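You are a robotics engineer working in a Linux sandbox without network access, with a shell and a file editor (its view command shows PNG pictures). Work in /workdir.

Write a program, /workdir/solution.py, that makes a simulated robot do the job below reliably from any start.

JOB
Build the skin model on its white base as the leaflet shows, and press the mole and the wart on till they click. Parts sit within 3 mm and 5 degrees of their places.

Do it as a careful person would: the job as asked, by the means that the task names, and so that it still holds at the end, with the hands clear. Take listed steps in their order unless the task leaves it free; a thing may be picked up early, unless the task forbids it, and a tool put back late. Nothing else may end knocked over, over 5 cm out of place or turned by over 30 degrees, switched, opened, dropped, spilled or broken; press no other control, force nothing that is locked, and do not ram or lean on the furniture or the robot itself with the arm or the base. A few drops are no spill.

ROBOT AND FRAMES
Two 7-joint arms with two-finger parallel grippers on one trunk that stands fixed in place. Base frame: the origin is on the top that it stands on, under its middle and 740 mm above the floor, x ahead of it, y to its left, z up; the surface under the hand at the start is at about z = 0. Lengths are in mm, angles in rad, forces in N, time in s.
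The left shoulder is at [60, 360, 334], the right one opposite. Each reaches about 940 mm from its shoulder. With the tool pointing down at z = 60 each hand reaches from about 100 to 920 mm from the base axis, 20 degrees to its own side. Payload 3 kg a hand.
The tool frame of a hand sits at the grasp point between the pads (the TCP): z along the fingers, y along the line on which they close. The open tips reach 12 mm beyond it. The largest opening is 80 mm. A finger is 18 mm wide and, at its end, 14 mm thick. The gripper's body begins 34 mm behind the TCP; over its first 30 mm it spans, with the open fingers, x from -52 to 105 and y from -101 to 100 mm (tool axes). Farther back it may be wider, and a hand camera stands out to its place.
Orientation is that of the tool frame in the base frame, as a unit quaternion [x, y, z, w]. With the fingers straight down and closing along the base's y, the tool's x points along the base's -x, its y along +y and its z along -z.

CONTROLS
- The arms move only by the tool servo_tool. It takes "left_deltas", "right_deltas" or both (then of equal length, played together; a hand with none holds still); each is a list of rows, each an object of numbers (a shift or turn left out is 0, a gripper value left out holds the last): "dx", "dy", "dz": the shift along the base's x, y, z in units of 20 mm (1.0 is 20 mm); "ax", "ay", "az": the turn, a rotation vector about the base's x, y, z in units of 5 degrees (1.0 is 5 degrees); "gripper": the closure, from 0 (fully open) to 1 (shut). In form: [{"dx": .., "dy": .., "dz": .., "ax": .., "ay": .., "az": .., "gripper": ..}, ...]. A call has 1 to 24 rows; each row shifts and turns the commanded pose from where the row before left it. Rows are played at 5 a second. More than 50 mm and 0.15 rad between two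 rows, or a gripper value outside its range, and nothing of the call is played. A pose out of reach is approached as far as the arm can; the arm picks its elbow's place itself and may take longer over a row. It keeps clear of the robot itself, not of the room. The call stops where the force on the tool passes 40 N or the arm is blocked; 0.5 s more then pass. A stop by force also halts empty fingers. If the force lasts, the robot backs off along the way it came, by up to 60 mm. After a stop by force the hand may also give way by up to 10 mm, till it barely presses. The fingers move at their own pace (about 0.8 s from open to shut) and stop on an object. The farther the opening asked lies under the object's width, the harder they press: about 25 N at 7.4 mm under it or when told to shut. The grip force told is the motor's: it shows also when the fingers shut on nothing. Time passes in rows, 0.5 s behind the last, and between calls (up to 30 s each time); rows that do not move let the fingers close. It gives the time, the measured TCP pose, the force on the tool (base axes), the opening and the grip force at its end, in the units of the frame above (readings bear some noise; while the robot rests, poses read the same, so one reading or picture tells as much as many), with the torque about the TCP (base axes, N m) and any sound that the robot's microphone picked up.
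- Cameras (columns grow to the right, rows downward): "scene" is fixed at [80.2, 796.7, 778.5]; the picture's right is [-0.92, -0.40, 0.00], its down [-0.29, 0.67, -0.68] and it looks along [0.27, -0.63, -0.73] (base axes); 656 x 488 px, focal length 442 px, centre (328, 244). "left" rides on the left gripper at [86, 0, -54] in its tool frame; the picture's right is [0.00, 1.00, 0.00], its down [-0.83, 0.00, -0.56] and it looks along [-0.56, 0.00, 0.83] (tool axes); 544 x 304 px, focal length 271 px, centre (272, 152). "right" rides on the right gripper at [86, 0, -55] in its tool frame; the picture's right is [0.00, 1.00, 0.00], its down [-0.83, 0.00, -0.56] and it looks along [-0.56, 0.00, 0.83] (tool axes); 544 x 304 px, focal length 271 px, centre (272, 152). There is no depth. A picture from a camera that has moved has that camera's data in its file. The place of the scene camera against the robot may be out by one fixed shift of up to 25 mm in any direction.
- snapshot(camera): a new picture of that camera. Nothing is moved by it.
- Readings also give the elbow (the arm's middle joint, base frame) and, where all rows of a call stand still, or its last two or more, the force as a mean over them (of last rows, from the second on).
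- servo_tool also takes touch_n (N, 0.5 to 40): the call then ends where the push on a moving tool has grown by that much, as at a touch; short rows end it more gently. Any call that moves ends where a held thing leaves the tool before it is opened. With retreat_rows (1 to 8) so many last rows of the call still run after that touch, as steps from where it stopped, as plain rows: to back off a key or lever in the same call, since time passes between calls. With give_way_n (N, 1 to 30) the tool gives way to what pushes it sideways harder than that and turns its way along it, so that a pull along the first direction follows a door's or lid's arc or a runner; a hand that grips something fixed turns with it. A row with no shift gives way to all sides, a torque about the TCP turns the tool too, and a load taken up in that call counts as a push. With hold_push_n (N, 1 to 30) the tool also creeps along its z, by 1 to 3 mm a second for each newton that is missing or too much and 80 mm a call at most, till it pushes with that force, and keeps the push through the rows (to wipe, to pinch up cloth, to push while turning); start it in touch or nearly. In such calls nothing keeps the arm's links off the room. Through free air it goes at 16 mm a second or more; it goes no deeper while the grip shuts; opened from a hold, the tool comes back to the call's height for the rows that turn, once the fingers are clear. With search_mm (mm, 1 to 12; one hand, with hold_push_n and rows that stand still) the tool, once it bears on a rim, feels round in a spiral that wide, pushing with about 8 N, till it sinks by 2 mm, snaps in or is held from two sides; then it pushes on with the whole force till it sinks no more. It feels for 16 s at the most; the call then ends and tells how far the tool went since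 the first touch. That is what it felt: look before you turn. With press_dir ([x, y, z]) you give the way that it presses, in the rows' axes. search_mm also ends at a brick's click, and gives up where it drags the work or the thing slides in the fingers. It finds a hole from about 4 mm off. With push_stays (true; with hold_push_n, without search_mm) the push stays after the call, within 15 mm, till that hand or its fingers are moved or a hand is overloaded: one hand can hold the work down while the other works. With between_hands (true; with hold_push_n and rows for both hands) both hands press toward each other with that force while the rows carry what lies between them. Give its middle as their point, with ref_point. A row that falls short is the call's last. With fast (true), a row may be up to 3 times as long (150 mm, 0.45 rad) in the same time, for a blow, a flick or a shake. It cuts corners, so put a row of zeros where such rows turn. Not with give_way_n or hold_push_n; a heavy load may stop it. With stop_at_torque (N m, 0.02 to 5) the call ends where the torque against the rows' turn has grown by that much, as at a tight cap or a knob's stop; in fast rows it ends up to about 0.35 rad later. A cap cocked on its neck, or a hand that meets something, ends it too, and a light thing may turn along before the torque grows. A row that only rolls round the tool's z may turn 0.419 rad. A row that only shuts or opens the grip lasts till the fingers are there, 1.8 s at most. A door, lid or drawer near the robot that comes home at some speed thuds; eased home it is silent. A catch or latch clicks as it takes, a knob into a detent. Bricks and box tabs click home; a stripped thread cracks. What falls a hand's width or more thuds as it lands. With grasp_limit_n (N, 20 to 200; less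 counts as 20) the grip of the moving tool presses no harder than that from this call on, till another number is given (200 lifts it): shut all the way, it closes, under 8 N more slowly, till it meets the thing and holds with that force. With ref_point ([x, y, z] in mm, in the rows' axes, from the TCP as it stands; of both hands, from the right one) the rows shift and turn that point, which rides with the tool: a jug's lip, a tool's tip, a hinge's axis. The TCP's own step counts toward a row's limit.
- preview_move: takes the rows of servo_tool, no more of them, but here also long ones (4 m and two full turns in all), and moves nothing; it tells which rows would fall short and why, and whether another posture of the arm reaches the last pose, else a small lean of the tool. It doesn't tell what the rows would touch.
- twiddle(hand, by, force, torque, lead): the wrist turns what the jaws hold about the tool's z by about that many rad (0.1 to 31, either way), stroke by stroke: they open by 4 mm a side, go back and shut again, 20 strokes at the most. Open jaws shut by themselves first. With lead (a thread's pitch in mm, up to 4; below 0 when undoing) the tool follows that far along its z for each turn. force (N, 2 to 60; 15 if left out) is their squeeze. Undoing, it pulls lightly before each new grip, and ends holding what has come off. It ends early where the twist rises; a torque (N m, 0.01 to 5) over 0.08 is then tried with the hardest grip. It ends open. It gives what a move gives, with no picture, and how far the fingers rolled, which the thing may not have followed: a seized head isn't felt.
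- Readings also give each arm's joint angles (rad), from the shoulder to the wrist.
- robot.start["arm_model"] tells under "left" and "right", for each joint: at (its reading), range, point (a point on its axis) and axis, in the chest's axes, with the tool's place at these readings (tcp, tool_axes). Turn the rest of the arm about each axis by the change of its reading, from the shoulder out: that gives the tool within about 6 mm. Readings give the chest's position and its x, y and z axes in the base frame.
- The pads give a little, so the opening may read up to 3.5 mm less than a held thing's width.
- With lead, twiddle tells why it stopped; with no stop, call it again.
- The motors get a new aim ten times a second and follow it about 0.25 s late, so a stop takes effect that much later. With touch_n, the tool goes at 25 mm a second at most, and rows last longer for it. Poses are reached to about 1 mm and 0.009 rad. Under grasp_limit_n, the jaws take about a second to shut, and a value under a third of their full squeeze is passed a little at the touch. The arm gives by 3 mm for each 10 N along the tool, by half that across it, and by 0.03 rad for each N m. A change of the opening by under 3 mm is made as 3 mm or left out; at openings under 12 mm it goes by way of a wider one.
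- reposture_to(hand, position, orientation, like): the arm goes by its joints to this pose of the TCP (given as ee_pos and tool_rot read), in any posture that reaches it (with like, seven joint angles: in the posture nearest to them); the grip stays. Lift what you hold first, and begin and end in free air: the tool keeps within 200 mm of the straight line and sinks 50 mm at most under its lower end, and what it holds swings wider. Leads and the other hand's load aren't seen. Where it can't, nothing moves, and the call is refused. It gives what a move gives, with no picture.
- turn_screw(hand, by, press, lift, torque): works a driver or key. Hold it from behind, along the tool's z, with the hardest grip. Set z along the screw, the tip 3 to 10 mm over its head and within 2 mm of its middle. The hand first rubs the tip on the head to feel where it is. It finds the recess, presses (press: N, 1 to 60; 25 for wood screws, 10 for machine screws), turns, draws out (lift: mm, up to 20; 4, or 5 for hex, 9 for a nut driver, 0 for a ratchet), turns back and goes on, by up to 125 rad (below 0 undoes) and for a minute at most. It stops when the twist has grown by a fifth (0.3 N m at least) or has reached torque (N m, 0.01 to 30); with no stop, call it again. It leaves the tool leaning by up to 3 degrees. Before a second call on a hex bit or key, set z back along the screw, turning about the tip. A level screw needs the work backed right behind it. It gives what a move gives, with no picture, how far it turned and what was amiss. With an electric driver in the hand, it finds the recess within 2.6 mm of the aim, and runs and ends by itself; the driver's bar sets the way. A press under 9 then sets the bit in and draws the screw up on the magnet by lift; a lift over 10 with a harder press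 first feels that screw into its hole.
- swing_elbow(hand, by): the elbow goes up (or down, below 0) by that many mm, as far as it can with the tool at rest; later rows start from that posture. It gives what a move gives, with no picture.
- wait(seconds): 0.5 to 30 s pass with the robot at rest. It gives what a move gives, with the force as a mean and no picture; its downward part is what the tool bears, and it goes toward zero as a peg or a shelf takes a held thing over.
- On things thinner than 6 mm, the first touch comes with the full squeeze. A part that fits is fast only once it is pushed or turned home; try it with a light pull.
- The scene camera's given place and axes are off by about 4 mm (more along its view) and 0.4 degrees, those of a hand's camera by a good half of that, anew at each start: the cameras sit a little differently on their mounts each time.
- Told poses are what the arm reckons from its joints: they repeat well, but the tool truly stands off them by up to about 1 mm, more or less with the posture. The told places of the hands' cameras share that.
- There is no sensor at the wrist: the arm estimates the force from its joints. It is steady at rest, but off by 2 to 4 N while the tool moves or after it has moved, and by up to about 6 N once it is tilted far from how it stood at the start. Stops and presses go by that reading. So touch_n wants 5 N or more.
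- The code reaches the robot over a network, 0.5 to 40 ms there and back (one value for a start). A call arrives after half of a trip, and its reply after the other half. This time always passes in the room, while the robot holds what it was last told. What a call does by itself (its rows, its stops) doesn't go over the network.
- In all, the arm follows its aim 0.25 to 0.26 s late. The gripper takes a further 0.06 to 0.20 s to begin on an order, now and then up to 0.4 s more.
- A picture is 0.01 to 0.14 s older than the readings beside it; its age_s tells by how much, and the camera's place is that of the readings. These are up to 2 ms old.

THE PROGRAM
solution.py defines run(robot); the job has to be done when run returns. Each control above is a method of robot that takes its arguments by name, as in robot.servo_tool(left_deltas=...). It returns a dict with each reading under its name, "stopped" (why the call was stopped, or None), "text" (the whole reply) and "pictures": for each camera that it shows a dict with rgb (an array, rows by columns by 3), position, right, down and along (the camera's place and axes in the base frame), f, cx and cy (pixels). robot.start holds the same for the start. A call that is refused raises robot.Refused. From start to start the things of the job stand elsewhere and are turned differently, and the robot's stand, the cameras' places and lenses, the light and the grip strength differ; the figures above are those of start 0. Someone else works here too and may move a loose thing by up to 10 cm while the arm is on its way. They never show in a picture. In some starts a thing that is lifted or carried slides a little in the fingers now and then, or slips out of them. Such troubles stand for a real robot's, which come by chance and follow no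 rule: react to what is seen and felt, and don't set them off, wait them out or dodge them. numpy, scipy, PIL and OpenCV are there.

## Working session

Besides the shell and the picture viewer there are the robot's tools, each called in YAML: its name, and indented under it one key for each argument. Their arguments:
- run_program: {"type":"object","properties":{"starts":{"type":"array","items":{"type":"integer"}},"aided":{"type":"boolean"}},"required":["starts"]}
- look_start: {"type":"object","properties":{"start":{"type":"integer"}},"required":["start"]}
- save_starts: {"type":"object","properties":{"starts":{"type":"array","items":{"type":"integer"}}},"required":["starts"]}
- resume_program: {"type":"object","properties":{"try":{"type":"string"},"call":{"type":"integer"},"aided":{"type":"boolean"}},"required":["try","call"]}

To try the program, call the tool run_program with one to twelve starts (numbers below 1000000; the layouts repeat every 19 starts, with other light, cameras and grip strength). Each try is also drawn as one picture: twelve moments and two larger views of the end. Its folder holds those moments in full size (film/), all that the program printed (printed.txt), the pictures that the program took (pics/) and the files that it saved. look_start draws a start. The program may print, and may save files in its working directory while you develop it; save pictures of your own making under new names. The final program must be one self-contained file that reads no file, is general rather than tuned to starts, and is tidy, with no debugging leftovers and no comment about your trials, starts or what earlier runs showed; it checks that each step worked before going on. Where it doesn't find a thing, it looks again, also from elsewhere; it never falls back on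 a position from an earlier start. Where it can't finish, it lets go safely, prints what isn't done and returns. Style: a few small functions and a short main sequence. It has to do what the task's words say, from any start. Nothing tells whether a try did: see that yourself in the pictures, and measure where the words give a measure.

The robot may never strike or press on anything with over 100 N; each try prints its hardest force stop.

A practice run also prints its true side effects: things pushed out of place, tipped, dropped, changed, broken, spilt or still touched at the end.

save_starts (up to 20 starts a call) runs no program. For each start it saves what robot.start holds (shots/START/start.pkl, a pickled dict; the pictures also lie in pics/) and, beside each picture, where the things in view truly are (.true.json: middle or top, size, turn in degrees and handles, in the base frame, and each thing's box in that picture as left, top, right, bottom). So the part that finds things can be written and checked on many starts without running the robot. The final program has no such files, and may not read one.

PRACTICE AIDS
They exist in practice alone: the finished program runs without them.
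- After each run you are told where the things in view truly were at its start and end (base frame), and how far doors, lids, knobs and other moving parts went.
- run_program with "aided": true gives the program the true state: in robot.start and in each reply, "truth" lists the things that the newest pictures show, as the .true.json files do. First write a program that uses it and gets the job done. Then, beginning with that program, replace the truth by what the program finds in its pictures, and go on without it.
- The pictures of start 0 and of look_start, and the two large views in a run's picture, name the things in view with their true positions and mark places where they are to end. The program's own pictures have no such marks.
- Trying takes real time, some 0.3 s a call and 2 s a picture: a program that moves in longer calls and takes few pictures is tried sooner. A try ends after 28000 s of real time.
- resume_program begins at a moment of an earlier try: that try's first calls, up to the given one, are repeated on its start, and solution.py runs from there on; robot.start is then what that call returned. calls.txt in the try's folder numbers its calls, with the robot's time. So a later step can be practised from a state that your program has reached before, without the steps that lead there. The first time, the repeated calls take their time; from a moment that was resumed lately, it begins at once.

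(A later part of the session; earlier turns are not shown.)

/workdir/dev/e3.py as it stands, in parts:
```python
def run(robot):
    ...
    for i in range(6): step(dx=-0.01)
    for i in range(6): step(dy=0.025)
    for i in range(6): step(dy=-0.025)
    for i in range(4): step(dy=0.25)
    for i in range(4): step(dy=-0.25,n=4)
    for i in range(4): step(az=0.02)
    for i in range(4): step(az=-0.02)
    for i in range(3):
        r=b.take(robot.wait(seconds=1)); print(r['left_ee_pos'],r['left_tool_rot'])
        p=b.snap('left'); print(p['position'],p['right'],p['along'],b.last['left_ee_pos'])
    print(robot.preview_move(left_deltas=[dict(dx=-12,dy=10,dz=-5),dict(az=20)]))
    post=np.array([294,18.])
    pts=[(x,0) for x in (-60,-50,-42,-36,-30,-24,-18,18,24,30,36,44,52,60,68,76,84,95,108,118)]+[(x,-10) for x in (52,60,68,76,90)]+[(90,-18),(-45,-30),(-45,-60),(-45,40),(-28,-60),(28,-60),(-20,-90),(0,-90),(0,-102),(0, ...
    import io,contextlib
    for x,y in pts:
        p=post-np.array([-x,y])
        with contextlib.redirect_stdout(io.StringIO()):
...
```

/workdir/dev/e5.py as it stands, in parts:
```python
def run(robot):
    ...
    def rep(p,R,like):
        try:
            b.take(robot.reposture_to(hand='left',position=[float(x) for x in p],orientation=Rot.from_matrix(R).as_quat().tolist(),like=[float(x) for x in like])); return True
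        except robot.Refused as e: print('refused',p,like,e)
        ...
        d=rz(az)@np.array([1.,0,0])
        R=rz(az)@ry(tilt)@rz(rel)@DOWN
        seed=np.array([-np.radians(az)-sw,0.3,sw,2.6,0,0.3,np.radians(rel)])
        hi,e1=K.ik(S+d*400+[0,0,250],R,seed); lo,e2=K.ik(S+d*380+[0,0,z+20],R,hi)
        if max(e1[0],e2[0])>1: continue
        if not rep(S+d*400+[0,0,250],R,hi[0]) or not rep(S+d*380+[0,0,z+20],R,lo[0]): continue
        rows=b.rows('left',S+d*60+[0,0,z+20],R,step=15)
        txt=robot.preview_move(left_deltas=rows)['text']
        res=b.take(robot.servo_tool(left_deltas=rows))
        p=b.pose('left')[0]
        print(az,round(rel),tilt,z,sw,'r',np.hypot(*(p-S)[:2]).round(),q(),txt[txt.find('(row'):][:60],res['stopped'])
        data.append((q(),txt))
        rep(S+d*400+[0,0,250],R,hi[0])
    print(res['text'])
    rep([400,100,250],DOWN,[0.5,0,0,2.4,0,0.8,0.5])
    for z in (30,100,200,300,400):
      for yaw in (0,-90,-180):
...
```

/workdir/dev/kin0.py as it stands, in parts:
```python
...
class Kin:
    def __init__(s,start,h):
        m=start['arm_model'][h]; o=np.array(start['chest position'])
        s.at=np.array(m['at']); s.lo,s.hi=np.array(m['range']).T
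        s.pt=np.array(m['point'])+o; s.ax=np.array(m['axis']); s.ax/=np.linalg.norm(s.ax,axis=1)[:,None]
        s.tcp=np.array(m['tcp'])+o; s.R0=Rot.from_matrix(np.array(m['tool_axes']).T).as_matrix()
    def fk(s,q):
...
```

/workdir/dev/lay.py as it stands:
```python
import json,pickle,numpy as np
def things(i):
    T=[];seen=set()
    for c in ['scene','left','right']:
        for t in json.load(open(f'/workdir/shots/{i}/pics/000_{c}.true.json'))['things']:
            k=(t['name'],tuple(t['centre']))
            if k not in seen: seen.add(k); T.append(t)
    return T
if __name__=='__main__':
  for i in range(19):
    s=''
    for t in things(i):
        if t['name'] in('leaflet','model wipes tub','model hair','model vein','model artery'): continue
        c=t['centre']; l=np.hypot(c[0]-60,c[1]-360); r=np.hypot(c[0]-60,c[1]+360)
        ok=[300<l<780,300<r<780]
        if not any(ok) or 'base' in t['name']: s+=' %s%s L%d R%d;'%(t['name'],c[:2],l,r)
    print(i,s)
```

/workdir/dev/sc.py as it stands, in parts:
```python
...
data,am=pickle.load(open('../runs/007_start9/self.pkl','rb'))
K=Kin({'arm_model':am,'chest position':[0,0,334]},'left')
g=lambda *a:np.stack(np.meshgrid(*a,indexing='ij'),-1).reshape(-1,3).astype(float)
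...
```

View /workdir/v/all4.png

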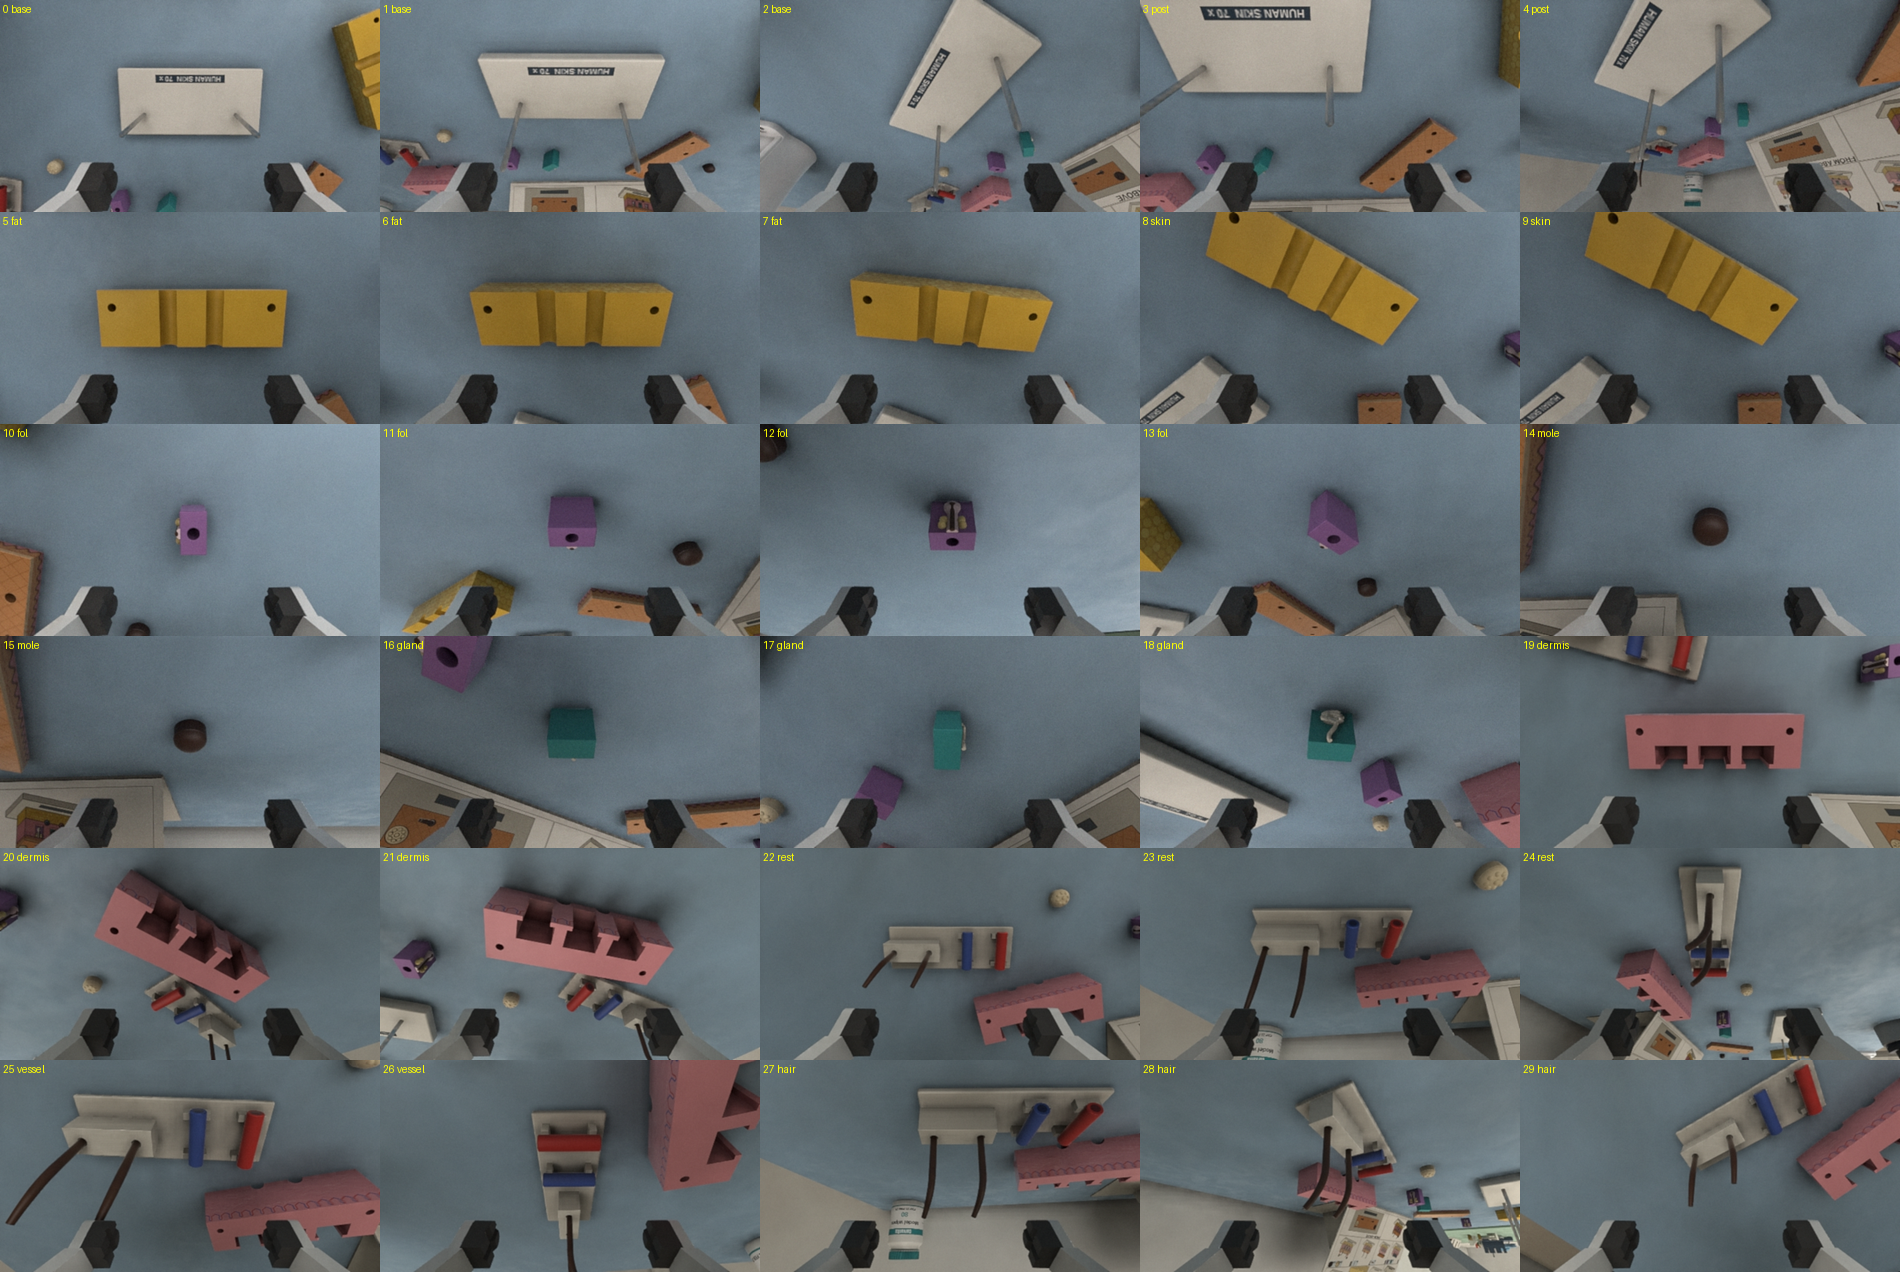

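```bash
mkdir -p /workdir/src && cd /workdir/src && cat > a_geo.py <<'E'
"""Builds the skin model on its base: layers, vessels, blocks, hairs, mole and wart.

Lengths are in mm and angles in degrees, joint angles in rad. Poses are 4 x 4 matrices.
A part's frame has x to the right as seen from the label, y to the back and z up.
"""
from itertools import product

import cv2
import numpy as np
from numpy.linalg import inv, norm
from scipy.sparse.csgraph import dijkstra
from scipy.spatial.transform import Rotation

X, Y, Z = np.eye(3)
DOWN = np.diag([-1.0, 1, -1, 1])


class Trouble(Exception):
    """A step did not go as it should."""


# ---------------------------------------------------------------- poses

def frame(at=(0, 0, 0), turn=(0, 0, 0)):
    pose = np.eye(4)
    pose[:3, :3] = cv2.Rodrigues(np.radians(np.array(turn, float)))[0]
    pose[:3, 3] = at
    return pose


def aimed(at, heading, tilt=0):
    """A tool pose that points down, leaning by tilt, with its camera on the side opposite the heading."""
    return frame(at, heading * Z) @ frame(turn=tilt * Y) @ DOWN


def raised(pose, by):
    return frame(by * Z) @ pose


def apply(pose, points):
    return points @ pose[..., :3, :3].swapaxes(-1, -2) + pose[..., None, :3, 3]


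def change(start, end):
    """The shift and the rotation vector that lead from one pose to another."""
    turn = Rotation.from_matrix(end[:3, :3] @ start[:3, :3].T)
    return end[:3, 3] - start[:3, 3], turn.as_rotvec(degrees=True)


def grid(*axes):
    return np.array(list(product(*axes)), float)


def balls(radius, *axes):
    centres = grid(*axes)
    return np.c_[centres, np.full(len(centres), radius)]

E
cat > b_parts.py <<'E'

# ---------------------------------------------------------------- the things

class Thing:
    """Something on the table. solids: boxes that bound it; grips: (tool pose, width, cost); place: its pose on the base."""

    def __init__(self, name, solids, grips=(), place=None, travel=20, stand=0):
        self.name, self.grips, self.place, self.travel, self.stand = name, grips, place, travel, stand
        self.solids = solids
        self.pose = None
        self.hull = np.vstack([apply(at, grid(*[np.linspace(-h, h, 2 + int(h // 9)) for h in half])) for at, half in solids])


def solid(low, high, pose=np.eye(4)):
    low, high = np.array(low, float), np.array(high, float)
    return pose @ frame((low + high) / 2), (high - low) / 2


def grips(points, headings, width, tilts=(0, 15, -15, 30, -25, 42), cost=0):
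    return [(aimed(at, heading, tilt), width, cost + abs(tilt) / 15 + rank / 4)
            for rank, at in enumerate(points) for heading in headings for tilt in tilts]


def layer(name, height, level, xs, zs):
    holds = grips([(x, 0, z) for z in zs for x in xs], (0, 180), 50)
    return Thing(name, [solid((-80, -25, 0), (80, 25, height))], holds, frame((0, 8, level)), 123 - level)


def vessel(name, x):
    holds = grips([(0, 0, 3), (0, 0, 6)], (0, 180), 50)
    return Thing(name, [solid((-7, -25, -7), (7, 25, 7))], holds, frame((x, 8, 46)), 20, 7)


def block(name, x):
    holds = grips([(0, 0, 35), (0, 0, 38)], (90, -90), 28.6) + grips([(0, 0, 24)], (90, -90), 28.6, cost=1) + grips([(0, -1.5, 22)], (0, 180), 19.5, cost=2)
    return Thing(name, [solid((-14.3, -11.3, 0), (14.3, 8.3, 34))], holds, frame((x, -3.85, 56)), 42)


def hair(name, x):
    solids = [solid((-3.5, -3.5, 0), (4.5, 3.5, 70)), solid((-2, -3.2, 70), (10, 3.2, 84)), solid((4, -3, 84), (16.5, 3, 96))]
    return Thing(name, solids, grips([(0, 0, 66), (0, 0, 70)], (0, 180), 7), frame((x, -3.85, 66)), 46)


def cap(name, x):
    holds = grips([(0, 0, 14), (0, 0, 17)], range(0, 360, 15), 22, (0, 20, -20, 35))
    return Thing(name, [solid((-10, -10, 0), (10, 10, 16))], holds, frame((x, 18, 104)), 20)


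def the_parts():
    """The parts in the leaflet's order."""
    return [layer('fat', 30, 16, (0, 8, -8), (26, 30)), vessel('artery', -20), vessel('vein', 20),
            layer('dermis', 44, 46, (20, -20), (34,)), block('left follicle', -40), block('gland', 0),
            block('right follicle', 40), layer('skin', 14, 90, (0,), (14.5, 17.5)),
            hair('left hair', -40), hair('right hair', 40), cap('mole', -68), cap('wart', 68)]


def the_fixtures():
    posts = [solid((x - 3, 15, 16), (x + 3, 21, 115)) for x in (-68, 68)]
    slope = frame((0, -96, 0), 63 * X)
    return [Thing('base', [solid((-105, -50, 0), (105, 50, 16))] + posts),
            Thing('rest', [solid((-85, -30, 0), (85, 30, 4)), solid((15, -12, 0), (85, 12, 32))]),
            Thing('leaflet', [solid((-215, -5, -8), (215, 300, 5), slope), solid((-215, -20, 0), (215, 100, 150))]),
            Thing('tub', [solid((-45, -45, 0), (45, 45, 142))])]

E
cat > c_arm.py <<'E'

# ---------------------------------------------------------------- the arms

PALM = np.vstack([balls(12, (-10, 0, 10), np.linspace(-91, 91, 13), [-46]), balls(25, [0], np.linspace(-80, 80, 7), [-75]),
                  balls(12, (-40, -28), (-8, 8), (-56, -72)), balls(7, [44], [0], [-90]), balls(7, [56], [0], [-86]),
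                  balls(7, [68], [0], [-79]), balls(20, [93], [0], [-68]), balls(50, [0], [0], (-135, -170, -205))])
MAST = np.vstack([balls(70, [0], [0], (0, 40)), balls(55, (0, 50), [0], [120]), balls(45, [-10], [0], range(80, 900, 40))])
STAND = np.vstack([balls(100, [0], [0], range(0, 130, 30)), balls(80, [0], [0], range(160, 340, 30)), balls(90, [-90], (-50, 50), [20])])


def hand_balls(gap):
    y = gap / 2 + 7
    return np.vstack([PALM, balls(7, (-3, 3), (-y, y), (5, -3, -11)), balls(11, [0], (-y - 5, y + 5), (-20, -30))])


def gaps_between(first, second):
    """The least gap between two sets of balls, for each of a batch of postures."""
    a, b = first[..., :3], second[..., :3]
    square = (a * a).sum(-1)[..., :, None] + (b * b).sum(-1)[..., None, :] - 2 * a @ b.swapaxes(-1, -2)
    return (np.sqrt(np.maximum(square, 0)) - first[..., :, None, 3] - second[..., None, :, 3]).min((-1, -2))


class Chain:
    """The kinematics of one arm, for batches of postures."""

    def __init__(self, start, side):
        model, chest = start['arm_model'][side], np.array(start['chest position'])
        self.zero, (self.low, self.high) = np.array(model['at']), np.array(model['range']).T + [[0.06], [-0.06]]
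        self.high[5] = 2.2  # beyond this the hand folds onto the forearm
        self.points, self.axes = model['point'] + chest, np.array(model['axis'])
        self.tool = frame(model['tcp'] + chest, Rotation.from_matrix(np.array(model['tool_axes']).T).as_rotvec(degrees=True))
        self.skews = np.cross(np.eye(3), self.axes[:, None] / norm(self.axes, axis=1)[:, None, None])
        self.stand = STAND + [*self.points[0, :2], 0, 0]

    def forward(self, q):
        """The tool poses, and a point and the direction of each joint's axis."""
        pose = np.tile(np.eye(4), (len(q), 1, 1))
        points, axes = np.zeros((2, len(q), 7, 3))
        for i, (skew, angle) in enumerate(zip(self.skews, (q - self.zero).T[..., None, None])):
            turn = pose[:, :3, :3]
            points[:, i], axes[:, i] = turn @ self.points[i] + pose[:, :3, 3], turn @ self.axes[i]
            pose[:, :3, :3] = turn @ (np.eye(3) + np.sin(angle) * skew + (1 - np.cos(angle)) * skew @ skew)
            pose[:, :3, 3] = points[:, i] - pose[:, :3, :3] @ self.points[i]
        return pose @ self.tool, points, axes

    def inverse(self, targets, q, rounds=25):
        """The postures near q that bring the tool to the targets, and whether they do."""
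        for _ in range(rounds):
            tool, points, axes = self.forward(q)
            error = np.c_[(targets - tool)[:, :3, 3] / 300, np.cross(tool[:, :3, :3], targets[:, :3, :3], axis=1).sum(2) / 2]
            rates = np.concatenate([np.cross(axes, tool[:, None, :3, 3] - points) / 300, axes], 2)
            step = (rates @ np.linalg.solve(rates.swapaxes(1, 2) @ rates + 1e-3 * np.eye(6), error[..., None]))[..., 0]
            q = np.clip(q + step / np.maximum(1, np.abs(step).max(1, keepdims=True) / 0.4), self.low, self.high)
        return q, (norm(error, axis=1) < 0.003) & (np.einsum('nij,nij->n', tool[:, :3, :3], targets[:, :3, :3]) > 2.9)

    def seeds(self, targets, swings):
        """Rough postures for the targets, with the elbow swung sideways."""
        x, y = (targets[:, :2, 3] - self.points[0, :2]).T
        q = np.tile([0, 0.3, 0, 2.3, 0, 0.6, 0], (len(targets), 1))
        q[:, 0], q[:, 2] = np.arctan2(y, x) * self.axes[0, 2] - swings, swings
        tool, _, axes = self.forward(q)
        roll = np.arctan2((np.cross(tool[:, :3, 1], targets[:, :3, 1]) * axes[:, 6]).sum(1), (tool * targets)[:, :3, 1].sum(1))
        middle = (self.low[6] + self.high[6]) / 2
        q[:, 6] = (roll - middle + np.pi) % (2 * np.pi) - np.pi + middle
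        return np.clip(q, self.low, self.high)

    def body(self, q, hand):
        """Balls round the shoulder, the upper arm with the forearm, and the wrist with the hand."""
        tool, points, axes = self.forward(q)

        def along(start, way, steps, radius):
            centres = start[:, None] + way[:, None] * np.array(steps)[:, None]
            return np.concatenate([centres, np.full((*centres.shape[:2], 1), radius)], 2)
        shoulder, upper, elbow, wrist = points[:, 1:5].swapaxes(0, 1)
        links = [along(shoulder, upper - shoulder, (0.4, 0.7, 1), 70), along(elbow, axes[:, 3], (-45, 0, 45), 68),
                 along(elbow, wrist - elbow, (0.2, 0.4, 0.6, 0.8), 78)]
        held = np.concatenate([apply(tool, hand[:, :3]), np.tile(hand[:, 3:], (len(q), 1, 1))], 2)
        return (along(shoulder, axes[:, 1], (-60, 0, 60), 80), np.concatenate(links, 1),
                np.concatenate([along(wrist, axes[:, 5], (-85, -45, 0, 45), 55), held], 1))

E
cat > /workdir/dev/sc2.py <<'E'
import pickle,sys
exec(''.join(open('/workdir/src/'+f).read() for f in ('a_geo.py','b_parts.py','c_arm.py')))
np.set_printoptions(suppress=True,precision=2,linewidth=200)
data,am=pickle.load(open('/workdir/runs/007_start9/self.pkl','rb'))
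K=Chain({'arm_model':am,'chest position':[0,0,334]},'left')
for q,txt in data:
    sh,li,ha=K.body(q[None],hand_balls(80))
    kind='body' if 'body' in txt else 'other'
    if 'row 1:' in txt or 'row 2:' in txt or 'row 3:' in txt: continue
    print(kind,q,'stand %.0f shoulder %.0f mast %.0f %.0f'%(gaps_between(ha,K.stand)[0],gaps_between(ha,sh)[0],gaps_between(ha,MAST)[0],gaps_between(li,MAST)[0]), txt[txt.find('(row'):][:40] if kind=='other' else '')
E
cd /workdir; python dev/sc2.py | sort
```

```text
body [ 0.01  0.96 -1.35  2.98  1.22  1.25 -2.67] stand -13 shoulder 1 mast 379 284 
body [ 0.27  1.6  -1.81  3.04  0.92  1.96 -3.  ] stand 1 shoulder -1 mast 373 264 
body [ 0.41  0.38 -1.5   3.03  0.71  0.99 -0.8 ] stand -5 shoulder 1 mast 391 243 
body [ 0.41 -1.34 -1.34  3.03 -0.74  1.9  -2.11] stand 8 shoulder -1 mast 326 296 
body [ 0.48 -0.16 -1.7   3.01 -0.5   0.42 -0.32] stand 57 shoulder 10 mast 431 258 
body [ 0.73  0.2  -1.11  3.01  0.31  0.86  0.47] stand -1 shoulder 24 mast 324 225 
body [ 0.94 -0.55 -1.25  3.03 -0.85  0.79 -2.55] stand 32 shoulder -4 mast 296 299 
body [ 2.13  0.94 -1.61  3.03  1.46  0.94 -1.66] stand 36 shoulder -16 mast 292 -34 
body [ 2.14  1.02 -1.64  3.04  1.22  1.2  -0.46] stand 40 shoulder -13 mast 292 -40 
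body [ 2.42 -0.1  -2.64  3.   -0.72  0.07  1.28] stand 35 shoulder 11 mast 290 262 
body [-0.36 -0.75 -0.87  3.03 -0.39  1.52 -0.77] stand -3 shoulder 13 mast 375 198 
body [-0.51  0.1  -0.01  2.97  0.    0.86 -0.88] stand 5 shoulder 98 mast 329 260 
body [-0.61 -0.3  -1.12  3.03 -0.33  1.08 -0.48] stand -4 shoulder 30 mast 397 192 
body [-0.66  0.3  -1.08  2.92  0.41  0.93 -2.9 ] stand -22 shoulder 46 mast 391 281 
body [-0.84 -1.13  1.1   3.03  0.72  1.58 -1.4 ] stand 40 shoulder 15 mast 275 -14 
body [-0.85 -0.79 -0.92  3.03 -0.43  1.54 -0.53] stand 0 shoulder 15 mast 390 93 
body [-0.85 -0.98  1.12  3.03  0.56  1.66  0.86] stand -16 shoulder -16 mast 257 -7 
body [-1.01  0.1  -0.03  2.96  0.    0.86 -1.66] stand -2 shoulder 100 mast 390 264 
body [-1.01 -0.88  1.52  3.03  1.43  0.89 -0.85] stand 36 shoulder -15 mast 297 -25 
body [-1.01 -0.94  1.54  3.03  1.45  0.95 -2.74] stand 36 shoulder -16 mast 295 -34 
body [-1.04 -1.25 -1.18  3.04 -0.78  1.68 -0.56] stand 4 shoulder 2 mast 399 16 
body [-1.13 -0.14  0.66  2.99  0.11  1.06 -2.15] stand 2 shoulder 61 mast 378 208 
body [-1.48 -0.13 -0.1   3.01 -0.01  1.05 -1.97] stand -5 shoulder 81 mast 394 210 
body [-1.9  -1.    1.14  3.03  0.57  1.67  0.59] stand -13 shoulder -1 mast 377 75 
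body [-2.18  0.11  0.56  2.97 -0.1   0.86 -1.32] stand -5 shoulder 62 mast 391 262 
body [-2.23  0.21  1.51  3.03 -0.45  0.68 -1.03] stand 8 shoulder 10 mast 349 271 
body [-2.24  1.29  1.94  3.03 -0.81  1.71  1.01] stand 6 shoulder -4 mast 276 340 
body [-2.46  0.12  0.82  3.01 -0.16  0.85 -2.43] stand -9 shoulder 38 mast 386 260 
body [-2.51 -1.51  1.42  3.03  0.79  2.03 -1.33] stand -18 shoulder -15 mast 371 219 
body [-2.66 -0.81  0.94  3.03  0.44  1.56 -0.38] stand -2 shoulder -22 mast 386 237 
body [-2.76 -0.96  1.1   3.03  0.56  1.65  0.82] stand -15 shoulder -13 mast 370 247 
body [-2.78 -1.    1.14  3.03  0.58  1.67  0.58] stand -12 shoulder -1 mast 366 249 
other [ 0.26  0.42 -1.32  3.03  1.57  0.4  -0.72] stand 22 shoulder -13 mast 421 252 (row 11: joint 4 at its end (1 is at the
other [ 0.57  1.24 -1.53  3.03  1.57  1.23 -0.86] stand 36 shoulder -16 mast 437 226 (row 9: joint 4 at its end (1 is at the 
other [ 0.78  0.39 -1.32  3.03  1.57  0.38 -2.38] stand 22 shoulder -14 mast 390 202 (row 11: joint 4 at its end (1 is at the
other [ 0.8   0.42 -1.32  3.03  1.57  0.41 -0.78] stand 22 shoulder -14 mast 390 198 (row 11: joint 4 at its end (1 is at the
other [ 1.06  1.27 -1.32  3.03  1.57  1.41  0.49] stand 5 shoulder -14 mast 402 124 (row 14: joint 4 at its end (1 is at the
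other [ 1.2   1.67 -1.18  3.03  1.56  1.98 -1.55] stand 3 shoulder -10 mast 364 81 (row 18: joint 4 at its end (1 is at the
other [ 1.31  0.42 -1.32  3.03  1.57  0.41 -0.04] stand 23 shoulder -14 mast 335 142 (row 11: joint 4 at its end (1 is at the
other [ 1.65  1.6  -1.47  3.03  1.48  1.75  0.58] stand 22 shoulder -16 mast 372 -50 (row 13: joint 4 at its end (1 is at the
other [ 1.83  0.41 -1.32  3.03  1.57  0.4  -2.46] stand 22 shoulder -13 mast 263 72 (row 11: joint 4 at its end (1 is at the
other [ 1.84  0.42 -1.32  3.03  1.57  0.41 -2.18] stand 23 shoulder -14 mast 264 71 (row 11: joint 4 at its end (1 is at the
other [ 2.04  0.99 -1.38  3.03  1.46  1.14 -2.79] stand 11 shoulder -15 mast 270 -50 (row 14: joint 4 at its end (1 is at the
other [-0.07  0.43 -1.32  3.03  1.57  0.42  0.27] stand 10 shoulder -14 mast 409 269 (row 11: joint 4 at its end (1 is at the
other [-0.1   0.41 -1.31  3.03  1.57  0.39 -0.1 ] stand 10 shoulder -13 mast 412 269 (row 11: joint 4 at its end (1 is at the
other [-1.48 -1.72  1.37  3.03  0.94  2.06 -2.85] stand -13 shoulder -13 mast 361 -50 (row 18: joint 2, 4 at its end (1 is at 
other [-1.5  -1.72  1.31  3.04  1.12  1.91 -0.07] stand 47 shoulder -7 mast 360 -46 (row 14: joint 2, 4 at its end (1 is at 
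other [-1.52  0.07 -0.04  3.03  0.01  0.83 -0.5 ] stand -4 shoulder 77 mast 391 261 (row 19: joint 4 at its end (1 is at the
other [-1.53 -1.23  1.61  3.03  1.57  1.22 -0.06] stand 36 shoulder -16 mast 371 -30 (row 9: joint 4 at its end (1 is at the 
other [-1.83 -0.41  1.82  3.03  1.58  0.4   0.4 ] stand 23 shoulder -13 mast 335 145 (row 11: joint 4 at its end (1 is at the
other [-2.03 -1.72  1.32  3.03  1.12  1.91 -0.22] stand 53 shoulder -6 mast 411 108 (row 14: joint 2, 4 at its end (1 is at 
other [-2.03 -1.72  1.32  3.03  1.12  1.91 -3.14] stand 43 shoulder -6 mast 410 108 (row 14: joint 2, 4 at its end (1 is at 
other [-2.55 -1.72  1.31  3.03  1.12  1.91 -1.24] stand 26 shoulder -6 mast 419 224 (row 14: joint 2, 4 at its end (1 is at 
other [-2.55 -1.72  1.32  3.04  1.12  1.91 -3.16] stand 43 shoulder -7 mast 429 224 (row 14: joint 2, 4 at its end (1 is at 
other [-2.55 -1.73  1.32  3.03  1.12  1.91 -2.48] stand 22 shoulder -6 mast 421 224 (row 14: joint 2, 4 at its end (1 is at 
other [-2.56 -1.72  1.32  3.03  1.13  1.92 -2.67] stand 22 shoulder -7 mast 421 224 (row 14: joint 2, 4 at its end (1 is at 
other [-2.56 -1.72  1.35  3.04  1.36  1.75 -2.  ] stand 47 shoulder -13 mast 431 225 (row 10: joint 2, 4 at its end (1 is at 
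other [-2.57 -1.23  1.61  3.03  1.57  1.23  0.27] stand 36 shoulder -16 mast 438 227 (row 9: joint 4 at its end (1 is at the 
other [-2.57 -1.72  1.35  3.03  1.36  1.74 -3.32] stand 48 shoulder -12 mast 432 225 (row 10: joint 2, 4 at its end (1 is at 
other [-2.57 -1.72  1.35  3.03  1.36  1.75 -1.06] stand 49 shoulder -11 mast 433 225 (row 10: joint 2, 4 at its end (1 is at 
other [-2.85 -1.49  1.24  3.04  1.04  1.7   0.31] stand 36 shoulder -2 mast 410 262 (row 13: joint 1, 4 at its end (1 is at 
```

```bash
cd /workdir/src && python - <<'E'
s=open('c_arm.py').read()
s=s.replace("balls(100, [0], [0], range(0, 130, 30)), balls(80,","balls(104, [0], [0], range(0, 130, 30)), balls(80,")
s=s.replace("held = np.concatenate([apply(tool, hand[:, :3]), np.tile(hand[:, 3:], (len(q), 1, 1))], 2)",
"hand = np.broadcast_to(hand, (len(q), *hand.shape[-2:]))\n        held = np.concatenate([apply(tool, hand[..., :3]), hand[..., 3:]], 2)")
s=s.replace("(-60, 0, 60), 80)","(-60, 0, 60), 88)")
open('c_arm.py','w').write(s)
s=open('b_parts.py').read()
s=s.replace("place=None, travel=20, stand=0):\n        self.name, self.grips, self.place, self.travel, self.stand = name, grips, place, travel, stand",
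"place=None, travel=20, drop=0, lift=25):\n        self.name, self.grips, self.place, self.travel, self.drop, self.lift = name, grips, place, travel, drop, lift")
s=s.replace("holds = grips([(0, 0, 3), (0, 0, 6)], (0, 180), 50)","holds = grips([(0, 0, 7), (0, 0, 10)], (0, 180), 50)").replace("frame((x, 8, 46)), 20, 7)","frame((x, 8, 46)), 12, 7)")
s=s.replace("frame((x, -3.85, 56)), 42)","frame((x, -3.85, 56)), 28, 13)").replace("frame((x, -3.85, 66)), 46)","frame((x, -3.85, 66)), 46, lift=40)")
open('b_parts.py','w').write(s)
E
cat > d_move.py <<'E'

class Arm(Chain):
    """One arm: plans ways that keep clear of all that is known, and moves along them."""

    SWINGS = (0, 0.7, -0.7, 1.3, -1.3)

    def __init__(self, cell, side):
        super().__init__(cell.robot.start, side)
        self.cell, self.side = cell, side
        self.load = self.hold = None  # the thing in the fingers, and its pose in the tool frame

    def reading(self, name):
        return np.array(self.cell.now[f'{self.side}_{name}'])

    @property
    def joints(self):
        return self.reading('joint angles')

    @property
    def pose(self):
        return frame(self.reading('ee_pos'), Rotation.from_quat(self.reading('tool_rot')).as_rotvec(degrees=True))

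    def outline(self):
        hand = hand_balls(self.reading('finger_gap'))
        if self.load:
            hand = np.vstack([hand, np.pad(apply(self.hold, self.load.hull), ((0, 0), (0, 1)))])
        return hand

    def room(self, q, hand, moved={}):
        """The clearance of each posture. moved gives other poses for some things, None to leave one out."""
        shoulder, links, wrist = self.body(q, hand)
        other = next(arm for arm in self.cell.arms if arm is not self)
        fixed = np.concatenate(other.body(other.joints[None], hand_balls(80)[::6] + [0, 0, 0, 25]), 1)[0]
        moving = np.concatenate([links, wrist], 1)
        gaps = [gaps_between(wrist, self.stand), gaps_between(wrist, shoulder),
                gaps_between(moving, np.vstack([MAST, other.stand, fixed])),
                (links[..., 2] - links[..., 3]).min(1), (wrist[..., 2] - wrist[..., 3]).min(1) - self.cell.floor]
        for thing in self.cell.things.values():
            pose = moved.get(thing, thing.pose)
            for at, half in thing.solids if pose is not None else ():
                outside = np.maximum(np.abs(apply(inv(pose @ at), moving[..., :3])) - half, 0)
                gaps.append((np.sqrt(np.einsum('nki,nki->nk', outside, outside)) - moving[..., 3]).min(1))
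        return np.min(gaps, 0)

    def reach(self, lane, hands, moved={}, need=1.5):
        """For each row of tool poses in lane, the best posture at its last pose and its cost; inf where none is clear."""
        count, swings = len(lane[0]), len(self.SWINGS)
        which, q = np.repeat(np.arange(count), swings), np.tile(self.SWINGS, count)
        hands = np.broadcast_to(hands, (count, *hands.shape[-2:]))
        q, cost = self.seeds(lane[0][which], q), np.zeros(len(which))
        for poses in lane:
            q, good = self.inverse(poses[which], q, 25 if poses is lane[0] else 8)
            q, which, cost = q[good], which[good], cost[good]
            room = self.room(q, hands[which], moved)
            strain = np.maximum(0, 0.25 - np.minimum(q - self.low, self.high - q)).sum(1)
            cost = np.maximum(cost, 6 / np.clip(room, 1.5, 30) + 5 * strain + 0.5 * np.abs(q[:, 2]) + 0.3 * np.abs(q[:, 4]))
            q, which, cost = q[room > need], which[room > need], cost[room > need]
        cost = cost + 0.1 * np.abs(q - self.joints).sum(1)
        best, costs, order = np.zeros((count, 7)), np.full(count, np.inf), np.argsort(-cost)
        best[which[order]], costs[which[order]] = q[order], cost[order]
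        return best, costs

    def route(self, goal):
        """Postures from here to the goal, with a clear straight line in joint space from each to the next."""
        hand, ends = self.outline(), np.array([self.joints, goal])
        slack = self.room(ends, hand) - 2

        def clear(q):
            return self.room(q, hand) > np.minimum(20, (slack + 80 * norm(q[:, None] - ends, axis=2)).min(1))
        line = np.linspace(*ends, 5)
        lifted = [self.inverse(raised(self.forward(line)[0], by), line, 8)[0] for by in (50, 120, 220)]
        scatter = np.clip(self.cell.random.normal(np.repeat(lifted[1], 10, 0), 0.45), self.low, self.high)
        nodes = np.vstack([*lifted, scatter])
        nodes = np.vstack([ends, nodes[clear(nodes)]])
        lengths, checked = norm((nodes[:, None] - nodes) * [3, 3, 2, 2, 1, 1, 0.5], axis=2) + 0.3, set()
        for _ in range(300):
            before, path = dijkstra(lengths, indices=1, return_predecessors=True)[1], [0]
            while path[-1] not in (1, -9999):
                path.append(before[path[-1]])
            if path[-1] != 1:
                break
            for a, b in zip(path, path[1:]):
                steps = 2 + int(norm((nodes[a] - nodes[b]) * [3, 3, 2, 2, 1, 1, 0.5]) / 0.07)
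                if (a, b) not in checked and not clear(np.linspace(nodes[a], nodes[b], steps)).all():
                    lengths[a, b] = lengths[b, a] = 0
                    break
                checked.add((a, b))
            else:
                return nodes[path]
        raise Trouble(f'no clear way for the {self.side} arm')

    def travel(self, goal):
        way = self.route(goal)
        for start, end in zip(way, way[1:]):
            for q in np.linspace(start, end, 2 + int(np.abs(end - start)[:6].max() / 0.7))[1:]:
                pose = self.forward(q[None])[0][0]
                turn = Rotation.from_matrix(pose[:3, :3]).as_quat()
                self.check(self.cell.call('reposture_to', hand=self.side, position=pose[:3, 3].tolist(),
                                          orientation=turn.tolist(), like=q.tolist()))

    def check(self, reply):
        if reply['stopped']:
            raise Trouble(f"the {self.side} arm stopped: {reply['stopped']}")

    def servo(self, rows, **options):
        return self.cell.call('servo_tool', **{f'{self.side}_deltas': rows}, **options)

    def shift(self, by, turn=(0, 0, 0), pace=12, **options):
        """Moves in a straight line, by pace mm a row. Returns the last reply."""
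        count = 1 + int(max(norm(by) / pace, norm(turn) / 4))
        row = dict(zip(('dx', 'dy', 'dz', 'ax', 'ay', 'az'), (np.r_[np.divide(by, 20), np.divide(turn, 5)] / count).tolist()))
        for done in range(0, count, 24):
            reply = self.servo([row] * min(24, count - done), **options)
            if reply['stopped']:
                break
        return reply

    def go(self, target, pace=12):
        self.check(self.shift(*change(self.pose, target), pace))
        if norm(change(self.pose, target)[0]) > 6:
            raise Trouble(f'the {self.side} arm falls short')

    def fingers(self, gap):
        return self.servo([{'gripper': float(np.clip(1 - gap / 80, 0, 1))}])

    def park(self):
        outward = np.sign(self.points[0, 1])
        target = aimed(self.points[0] * [1, 1, 0] + [220, 270 * outward, 400], 50 * outward)[None]
        posture = self.inverse(target, self.seeds(target, 0))[0][0]
        if np.abs(posture - self.joints).max() > 0.05:
            self.travel(posture)


class Cell:
    """The robot, its latest readings and all that is known of the table."""

    def __init__(self, robot):
        self.robot, self.now = robot, dict(robot.start)
        self.arms = [Arm(self, 'left'), Arm(self, 'right')]
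        self.parts = the_parts()
        self.things = {thing.name: thing for thing in self.parts + the_fixtures()}
        self.floor = 0
        self.random = np.random.default_rng(0)

    def call(self, control, **arguments):
        try:
            reply = getattr(self.robot, control)(**arguments)
        except self.robot.Refused as refusal:
            raise Trouble(f'{control} was refused: {refusal}')
        self.now.update(reply)
        return reply


def lane(poses, rise, back=55):
    """The tool poses on the way out from a grip: straight up, then back along the fingers."""
    return [poses, raised(poses, rise / 2), raised(poses, rise), raised(poses, rise) @ frame(-back * Z)]


def opening(width):
    return min(80, width + 18)


def grip_costs(arm, thing, pose, rise, spread):
    """For each grip of a thing that stands at pose: the posture from which the hand goes in, and its cost."""
    tools = np.array([pose @ grip for grip, _, _ in thing.grips])
    hands = np.array([hand_balls(width + spread) for _, width, _ in thing.grips])
    return arm.reach(lane(tools, rise), hands, {thing: pose})

E
cat > /workdir/dev/load.py <<'E'
import sys,pickle,time,glob,os
sys.path.insert(0,'/workdir/dev')
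for f in sorted(glob.glob('/workdir/src/[a-x]_*.py')): exec(compile(open(f).read(),f,'exec'))
np.set_printoptions(suppress=True,precision=2,linewidth=200)
from lay import things as laythings
exec(open('/workdir/dev/truth.py').read())
E
cat > /workdir/dev/truth.py <<'E'
TN={'fat layer':['fat'],'dermis layer':['dermis'],'outer skin layer':['skin'],'hair follicle':['left follicle','right follicle'],'sweat gland':['gland'],'model artery':['artery'],'model vein':['vein'],'model hair':['left hair','right hair'],'model mole':['mole'],'model wart':['wart'],'skin model base':['base'],'model parts rest':['rest'],'leaflet':['leaflet'],'model wipes tub':['tub']}
def true_pose(t):
    n=TN[t['name']][0]; c=np.array(t['centre'],float); off=np.array([0,0,-t['size'][2]/2])
    if 'foll' in n or n=='gland': off[1]=1.5
    if 'hair' in n: off[0]=-6.5
    if n in('artery','vein'): off[2]=0
    T=frame(c,t['yaw']*Z)@frame(off)
    if abs(T[2,3])<0.8: T[2,3]=0
    return T
def set_truth(cell,truth):
    used={}
    for t in truth:
        if t['name'] not in TN: continue
        k=used.get(t['name'],0); used[t['name']]=k+1
        if k<len(TN[t['name']]): cell.things[TN[t['name']][k]].pose=true_pose(t)
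E
cat > /workdir/dev/plan1.py <<'E'
exec(open('/workdir/dev/load.py').read())
class Fake:
    class Refused(Exception): pass
    def __init__(s,i): s.start=pickle.load(open(f'/workdir/shots/{i}/start.pkl','rb'))
for i in map(int,sys.argv[1:]):
    cell=Cell(Fake(i)); set_truth(cell,laythings(i))
    if cell.things['base'].pose is None: cell.things['base'].pose=frame({0:(226,200,0),2:(226,50,0),11:(226,50,0)}[i],-90*Z)
    for arm in cell.arms:
        o=np.sign(arm.points[0,1]); t=aimed(arm.points[0]*[1,1,0]+[220,270*o,400],50*o)[None]
        cell.now[arm.side+'_joint angles']=arm.inverse(t,arm.seeds(t,0))[0][0]
    t0=time.time(); print('== layout',i,cell.things['base'].pose[:2,3])
    for p in cell.parts:
        goal=cell.things['base'].pose@p.place
        if p.pose is not None:
            s=''; best=np.inf
            for arm in cell.arms:
                q1,c1=grip_costs(arm,p,p.pose,p.lift,18); q2,c2=grip_costs(arm,p,raised(goal,p.drop),p.travel,8)
                c=c1+c2+[g[2] for g in p.grips]; best=min(best,c.min())
                s+=' %s pick %d (%.1f) place %d (%.1f) both %d (%.1f #%d);'%(arm.side[0],np.isfinite(c1).sum(),c1.min(),np.isfinite(c2).sum(),c2.min(),np.isfinite(c).sum(),c.min(),c.argmin())
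            if best>8 or len(sys.argv)==2: print('  %-14s'%p.name,p.pose[:2,3].round(),s)
        p.pose=goal
    print('  time %.1f'%(time.time()-t0))
E
cd /workdir; python dev/plan1.py 5
```

```text
== layout 5 [276. -50.]
  fat            [230. 211.]  l pick 7 (2.4) place 11 (1.9) both 0 (inf #0); r pick 63 (1.2) place 12 (2.1) both 12 (3.9 #18);
  artery         [ 439. -355.]  l pick 4 (1.4) place 8 (1.9) both 2 (4.7 #2); r pick 10 (1.2) place 6 (2.6) both 4 (6.4 #2);
  vein           [ 431. -399.]  l pick 2 (1.5) place 8 (2.6) both 0 (inf #0); r pick 7 (1.5) place 8 (2.0) both 3 (6.3 #19);
  dermis         [ 528. -319.]  l pick 4 (1.3) place 9 (1.9) both 2 (4.9 #8); r pick 18 (1.1) place 10 (1.9) both 10 (3.2 #18);
  left follicle  [ 442. -162.]  l pick 42 (1.1) place 13 (1.9) both 12 (3.4 #18); r pick 41 (1.0) place 13 (1.9) both 12 (3.3 #12);
  gland          [447. -87.]  l pick 43 (1.1) place 13 (1.9) both 12 (3.4 #12); r pick 42 (1.0) place 14 (2.0) both 12 (3.7 #18);
  right follicle [408. 324.]  l pick 43 (1.0) place 13 (2.0) both 13 (3.9 #12); r pick 32 (1.2) place 11 (2.3) both 7 (4.2 #12);
  skin           [455. 134.]  l pick 18 (1.4) place 16 (1.9) both 12 (3.9 #12); r pick 24 (1.7) place 18 (2.0) both 18 (4.1 #18);
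  left hair      [ 422. -448.]  l pick 2 (1.8) place 17 (1.8) both 0 (inf #0); r pick 10 (1.4) place 19 (1.8) both 10 (3.7 #18);
  right hair     [ 415. -492.]  l pick 0 (inf) place 13 (1.9) both 0 (inf #0); r pick 15 (1.3) place 11 (2.1) both 11 (4.5 #18);
  mole           [497. 248.]  l pick 78 (1.5) place 29 (1.6) both 13 (4.0 #172); r pick 66 (1.7) place 31 (1.6) both 19 (4.3 #172);
  wart           [ 385. -269.]  l pick 92 (1.7) place 16 (2.0) both 14 (5.7 #97); r pick 97 (1.7) place 12 (1.9) both 12 (5.5 #121);
  time 5.7
```

```bash
cd /workdir; (python dev/plan1.py 0 1 2 3 4 6 7 8 9 > /tmp/a.txt & python dev/plan1.py 10 11 12 13 14 15 16 17 18 > /tmp/b.txt; wait); cat /tmp/a.txt /tmp/b.txt | grep -v time
```

```text
== layout 0 [226. 200.]
  gland          [189. 437.]  l pick 1 (2.6) place 2 (2.5) both 0 (inf #0); r pick 0 (inf) place 9 (2.0) both 0 (inf #0);
  right follicle [261. 578.]  l pick 20 (0.9) place 2 (3.5) both 0 (inf #0); r pick 0 (inf) place 12 (2.0) both 0 (inf #0);
  mole           [141. 501.]  l pick 2 (6.6) place 3 (2.8) both 0 (inf #0); r pick 0 (inf) place 18 (2.1) both 0 (inf #0);
== layout 1 [276.  50.]
  right follicle [236. 468.]  l pick 6 (1.7) place 13 (1.9) both 0 (inf #0); r pick 0 (inf) place 13 (1.9) both 0 (inf #0);
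== layout 2 [226.  50.]
  mole           [279. 506.]  l pick 31 (1.6) place 10 (1.9) both 0 (inf #0); r pick 0 (inf) place 32 (1.6) both 0 (inf #0);
== layout 3 [276.  50.]
  artery         [ 482. -221.]  l pick 0 (inf) place 8 (2.0) both 0 (inf #0); r pick 0 (inf) place 8 (2.6) both 0 (inf #0);
== layout 4 [276. -50.]
== layout 6 [276.  50.]
  fat            [134. 214.]  l pick 0 (inf) place 12 (2.1) both 0 (inf #0); r pick 0 (inf) place 11 (1.9) both 0 (inf #0);
  dermis         [128. -83.]  l pick 0 (inf) place 9 (1.9) both 0 (inf #0); r pick 0 (inf) place 9 (1.9) both 0 (inf #0);
== layout 7 [ 276. -150.]
  vein           [ 354. -415.]  l pick 4 (1.6) place 8 (2.6) both 1 (9.8 #21); r pick 0 (inf) place 4 (3.0) both 0 (inf #0);
  dermis         [  95. -554.]  l pick 0 (inf) place 12 (1.9) both 0 (inf #0); r pick 1 (2.5) place 5 (2.3) both 0 (inf #0);
  skin           [400. -73.]  l pick 4 (4.3) place 20 (1.9) both 2 (9.6 #15); r pick 4 (1.9) place 6 (2.1) both 0 (inf #0);
  right hair     [ 395. -500.]  l pick 0 (inf) place 13 (1.9) both 0 (inf #0); r pick 13 (1.5) place 6 (3.7) both 4 (9.2 #7);
== layout 8 [276. -50.]
== layout 9 [ 276. -250.]
  artery         [ 323. -524.]  l pick 0 (inf) place 4 (2.0) both 0 (inf #0); r pick 0 (inf) place 0 (inf) both 0 (inf #0);
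  vein           [ 329. -569.]  l pick 0 (inf) place 6 (2.7) both 0 (inf #0); r pick 3 (2.3) place 2 (4.4) both 2 (8.7 #9);
  dermis         [ 195. -505.]  l pick 0 (inf) place 9 (2.0) both 0 (inf #0); r pick 1 (1.9) place 2 (3.9) both 0 (inf #0);
  skin           [135. -62.]  l pick 0 (inf) place 12 (2.1) both 0 (inf #0); r pick 0 (inf) place 2 (3.2) both 0 (inf #0);
  left hair      [ 336. -618.]  l pick 0 (inf) place 16 (1.9) both 0 (inf #0); r pick 10 (1.2) place 6 (2.3) both 2 (10.5 #4);
  right hair     [ 342. -662.]  l pick 0 (inf) place 2 (2.2) both 0 (inf #0); r pick 15 (0.9) place 0 (inf) both 0 (inf #0);
== layout 10 [226. -50.]
  artery         [ 264. -333.]  l pick 0 (inf) place 8 (1.9) both 0 (inf #0); r pick 0 (inf) place 4 (2.6) both 0 (inf #0);
  vein           [ 284. -373.]  l pick 1 (4.6) place 8 (2.5) both 1 (12.7 #21); r pick 0 (inf) place 6 (2.1) both 0 (inf #0);
  left hair      [ 307. -418.]  l pick 0 (inf) place 15 (1.8) both 0 (inf #0); r pick 0 (inf) place 17 (1.9) both 0 (inf #0);
  right hair     [ 327. -458.]  l pick 0 (inf) place 12 (1.9) both 0 (inf #0); r pick 5 (1.6) place 10 (2.4) both 0 (inf #0);
== layout 11 [226.  50.]
  fat            [264. 336.]  l pick 3 (3.3) place 10 (2.1) both 0 (inf #0); r pick 4 (3.5) place 15 (1.9) both 1 (8.5 #56);
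  vein           [ 328. -337.]  l pick 7 (1.4) place 4 (2.6) both 1 (9.3 #19); r pick 0 (inf) place 8 (1.9) both 0 (inf #0);
  wart           [ 176. -325.]  l pick 0 (inf) place 16 (1.9) both 0 (inf #0); r pick 0 (inf) place 16 (2.0) both 0 (inf #0);
== layout 12 [276. 150.]
  wart           [ 259. -296.]  l pick 27 (2.0) place 16 (1.9) both 0 (inf #0); r pick 9 (2.3) place 15 (2.0) both 0 (inf #0);
== layout 13 [276. -50.]
  dermis         [ 217. -425.]  l pick 0 (inf) place 9 (1.9) both 0 (inf #0); r pick 0 (inf) place 10 (1.9) both 0 (inf #0);
  left follicle  [ 283. -209.]  l pick 4 (1.4) place 13 (1.9) both 0 (inf #0); r pick 1 (2.4) place 13 (1.9) both 0 (inf #0);
== layout 14 [276. -50.]
  dermis         [ 232. -340.]  l pick 0 (inf) place 9 (1.9) both 0 (inf #0); r pick 0 (inf) place 10 (1.9) both 0 (inf #0);
== layout 15 [276. 250.]
  fat            [185. 641.]  l pick 29 (0.9) place 0 (inf) both 0 (inf #0); r pick 0 (inf) place 15 (2.0) both 0 (inf #0);
  left hair      [475. -87.]  l pick 16 (1.2) place 1 (3.3) both 0 (inf #0); r pick 16 (1.1) place 3 (2.2) both 0 (inf #0);
== layout 16 [226. 300.]
  fat            [400. 607.]  l pick 66 (1.0) place 0 (inf) both 0 (inf #0); r pick 0 (inf) place 0 (inf) both 0 (inf #0);
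  artery         [330.  65.]  l pick 10 (1.1) place 0 (inf) both 0 (inf #0); r pick 12 (1.2) place 0 (inf) both 0 (inf #0);
  vein           [333.  20.]  l pick 6 (1.4) place 0 (inf) both 0 (inf #0); r pick 9 (1.3) place 0 (inf) both 0 (inf #0);
  dermis         [142.  62.]  l pick 1 (4.8) place 0 (inf) both 0 (inf #0); r pick 5 (1.4) place 1 (2.2) both 0 (inf #0);
  left follicle  [ 124. -182.]  l pick 1 (2.6) place 0 (inf) both 0 (inf #0); r pick 0 (inf) place 1 (2.8) both 0 (inf #0);
  gland          [370. 400.]  l pick 22 (1.0) place 1 (2.9) both 0 (inf #0); r pick 3 (1.3) place 3 (2.4) both 0 (inf #0);
  right follicle [272. 539.]  l pick 19 (0.9) place 0 (inf) both 0 (inf #0); r pick 0 (inf) place 3 (2.3) both 0 (inf #0);
  skin           [ 35. 553.]  l pick 3 (2.1) place 0 (inf) both 0 (inf #0); r pick 0 (inf) place 0 (inf) both 0 (inf #0);
  left hair      [338. -30.]  l pick 16 (1.1) place 0 (inf) both 0 (inf #0); r pick 16 (1.2) place 0 (inf) both 0 (inf #0);
== layout 17 [276. 250.]
  fat            [136. 681.]  l pick 35 (1.0) place 0 (inf) both 0 (inf #0); r pick 0 (inf) place 15 (2.0) both 0 (inf #0);
  skin           [343. 462.]  l pick 10 (1.5) place 2 (3.2) both 0 (inf #0); r pick 0 (inf) place 16 (2.0) both 0 (inf #0);
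  left hair      [ 399. -148.]  l pick 16 (1.2) place 1 (3.3) both 0 (inf #0); r pick 16 (1.1) place 3 (2.2) both 0 (inf #0);
== layout 18 [276. 250.]
  fat            [190. 593.]  l pick 27 (1.0) place 0 (inf) both 0 (inf #0); r pick 0 (inf) place 15 (2.0) both 0 (inf #0);
  gland          [378. 202.]  l pick 5 (1.2) place 3 (2.0) both 0 (inf #0); r pick 5 (1.4) place 9 (2.1) both 0 (inf #0);
  left hair      [ 434. -140.]  l pick 15 (1.2) place 1 (3.3) both 0 (inf #0); r pick 16 (1.1) place 3 (2.2) both 0 (inf #0);
```

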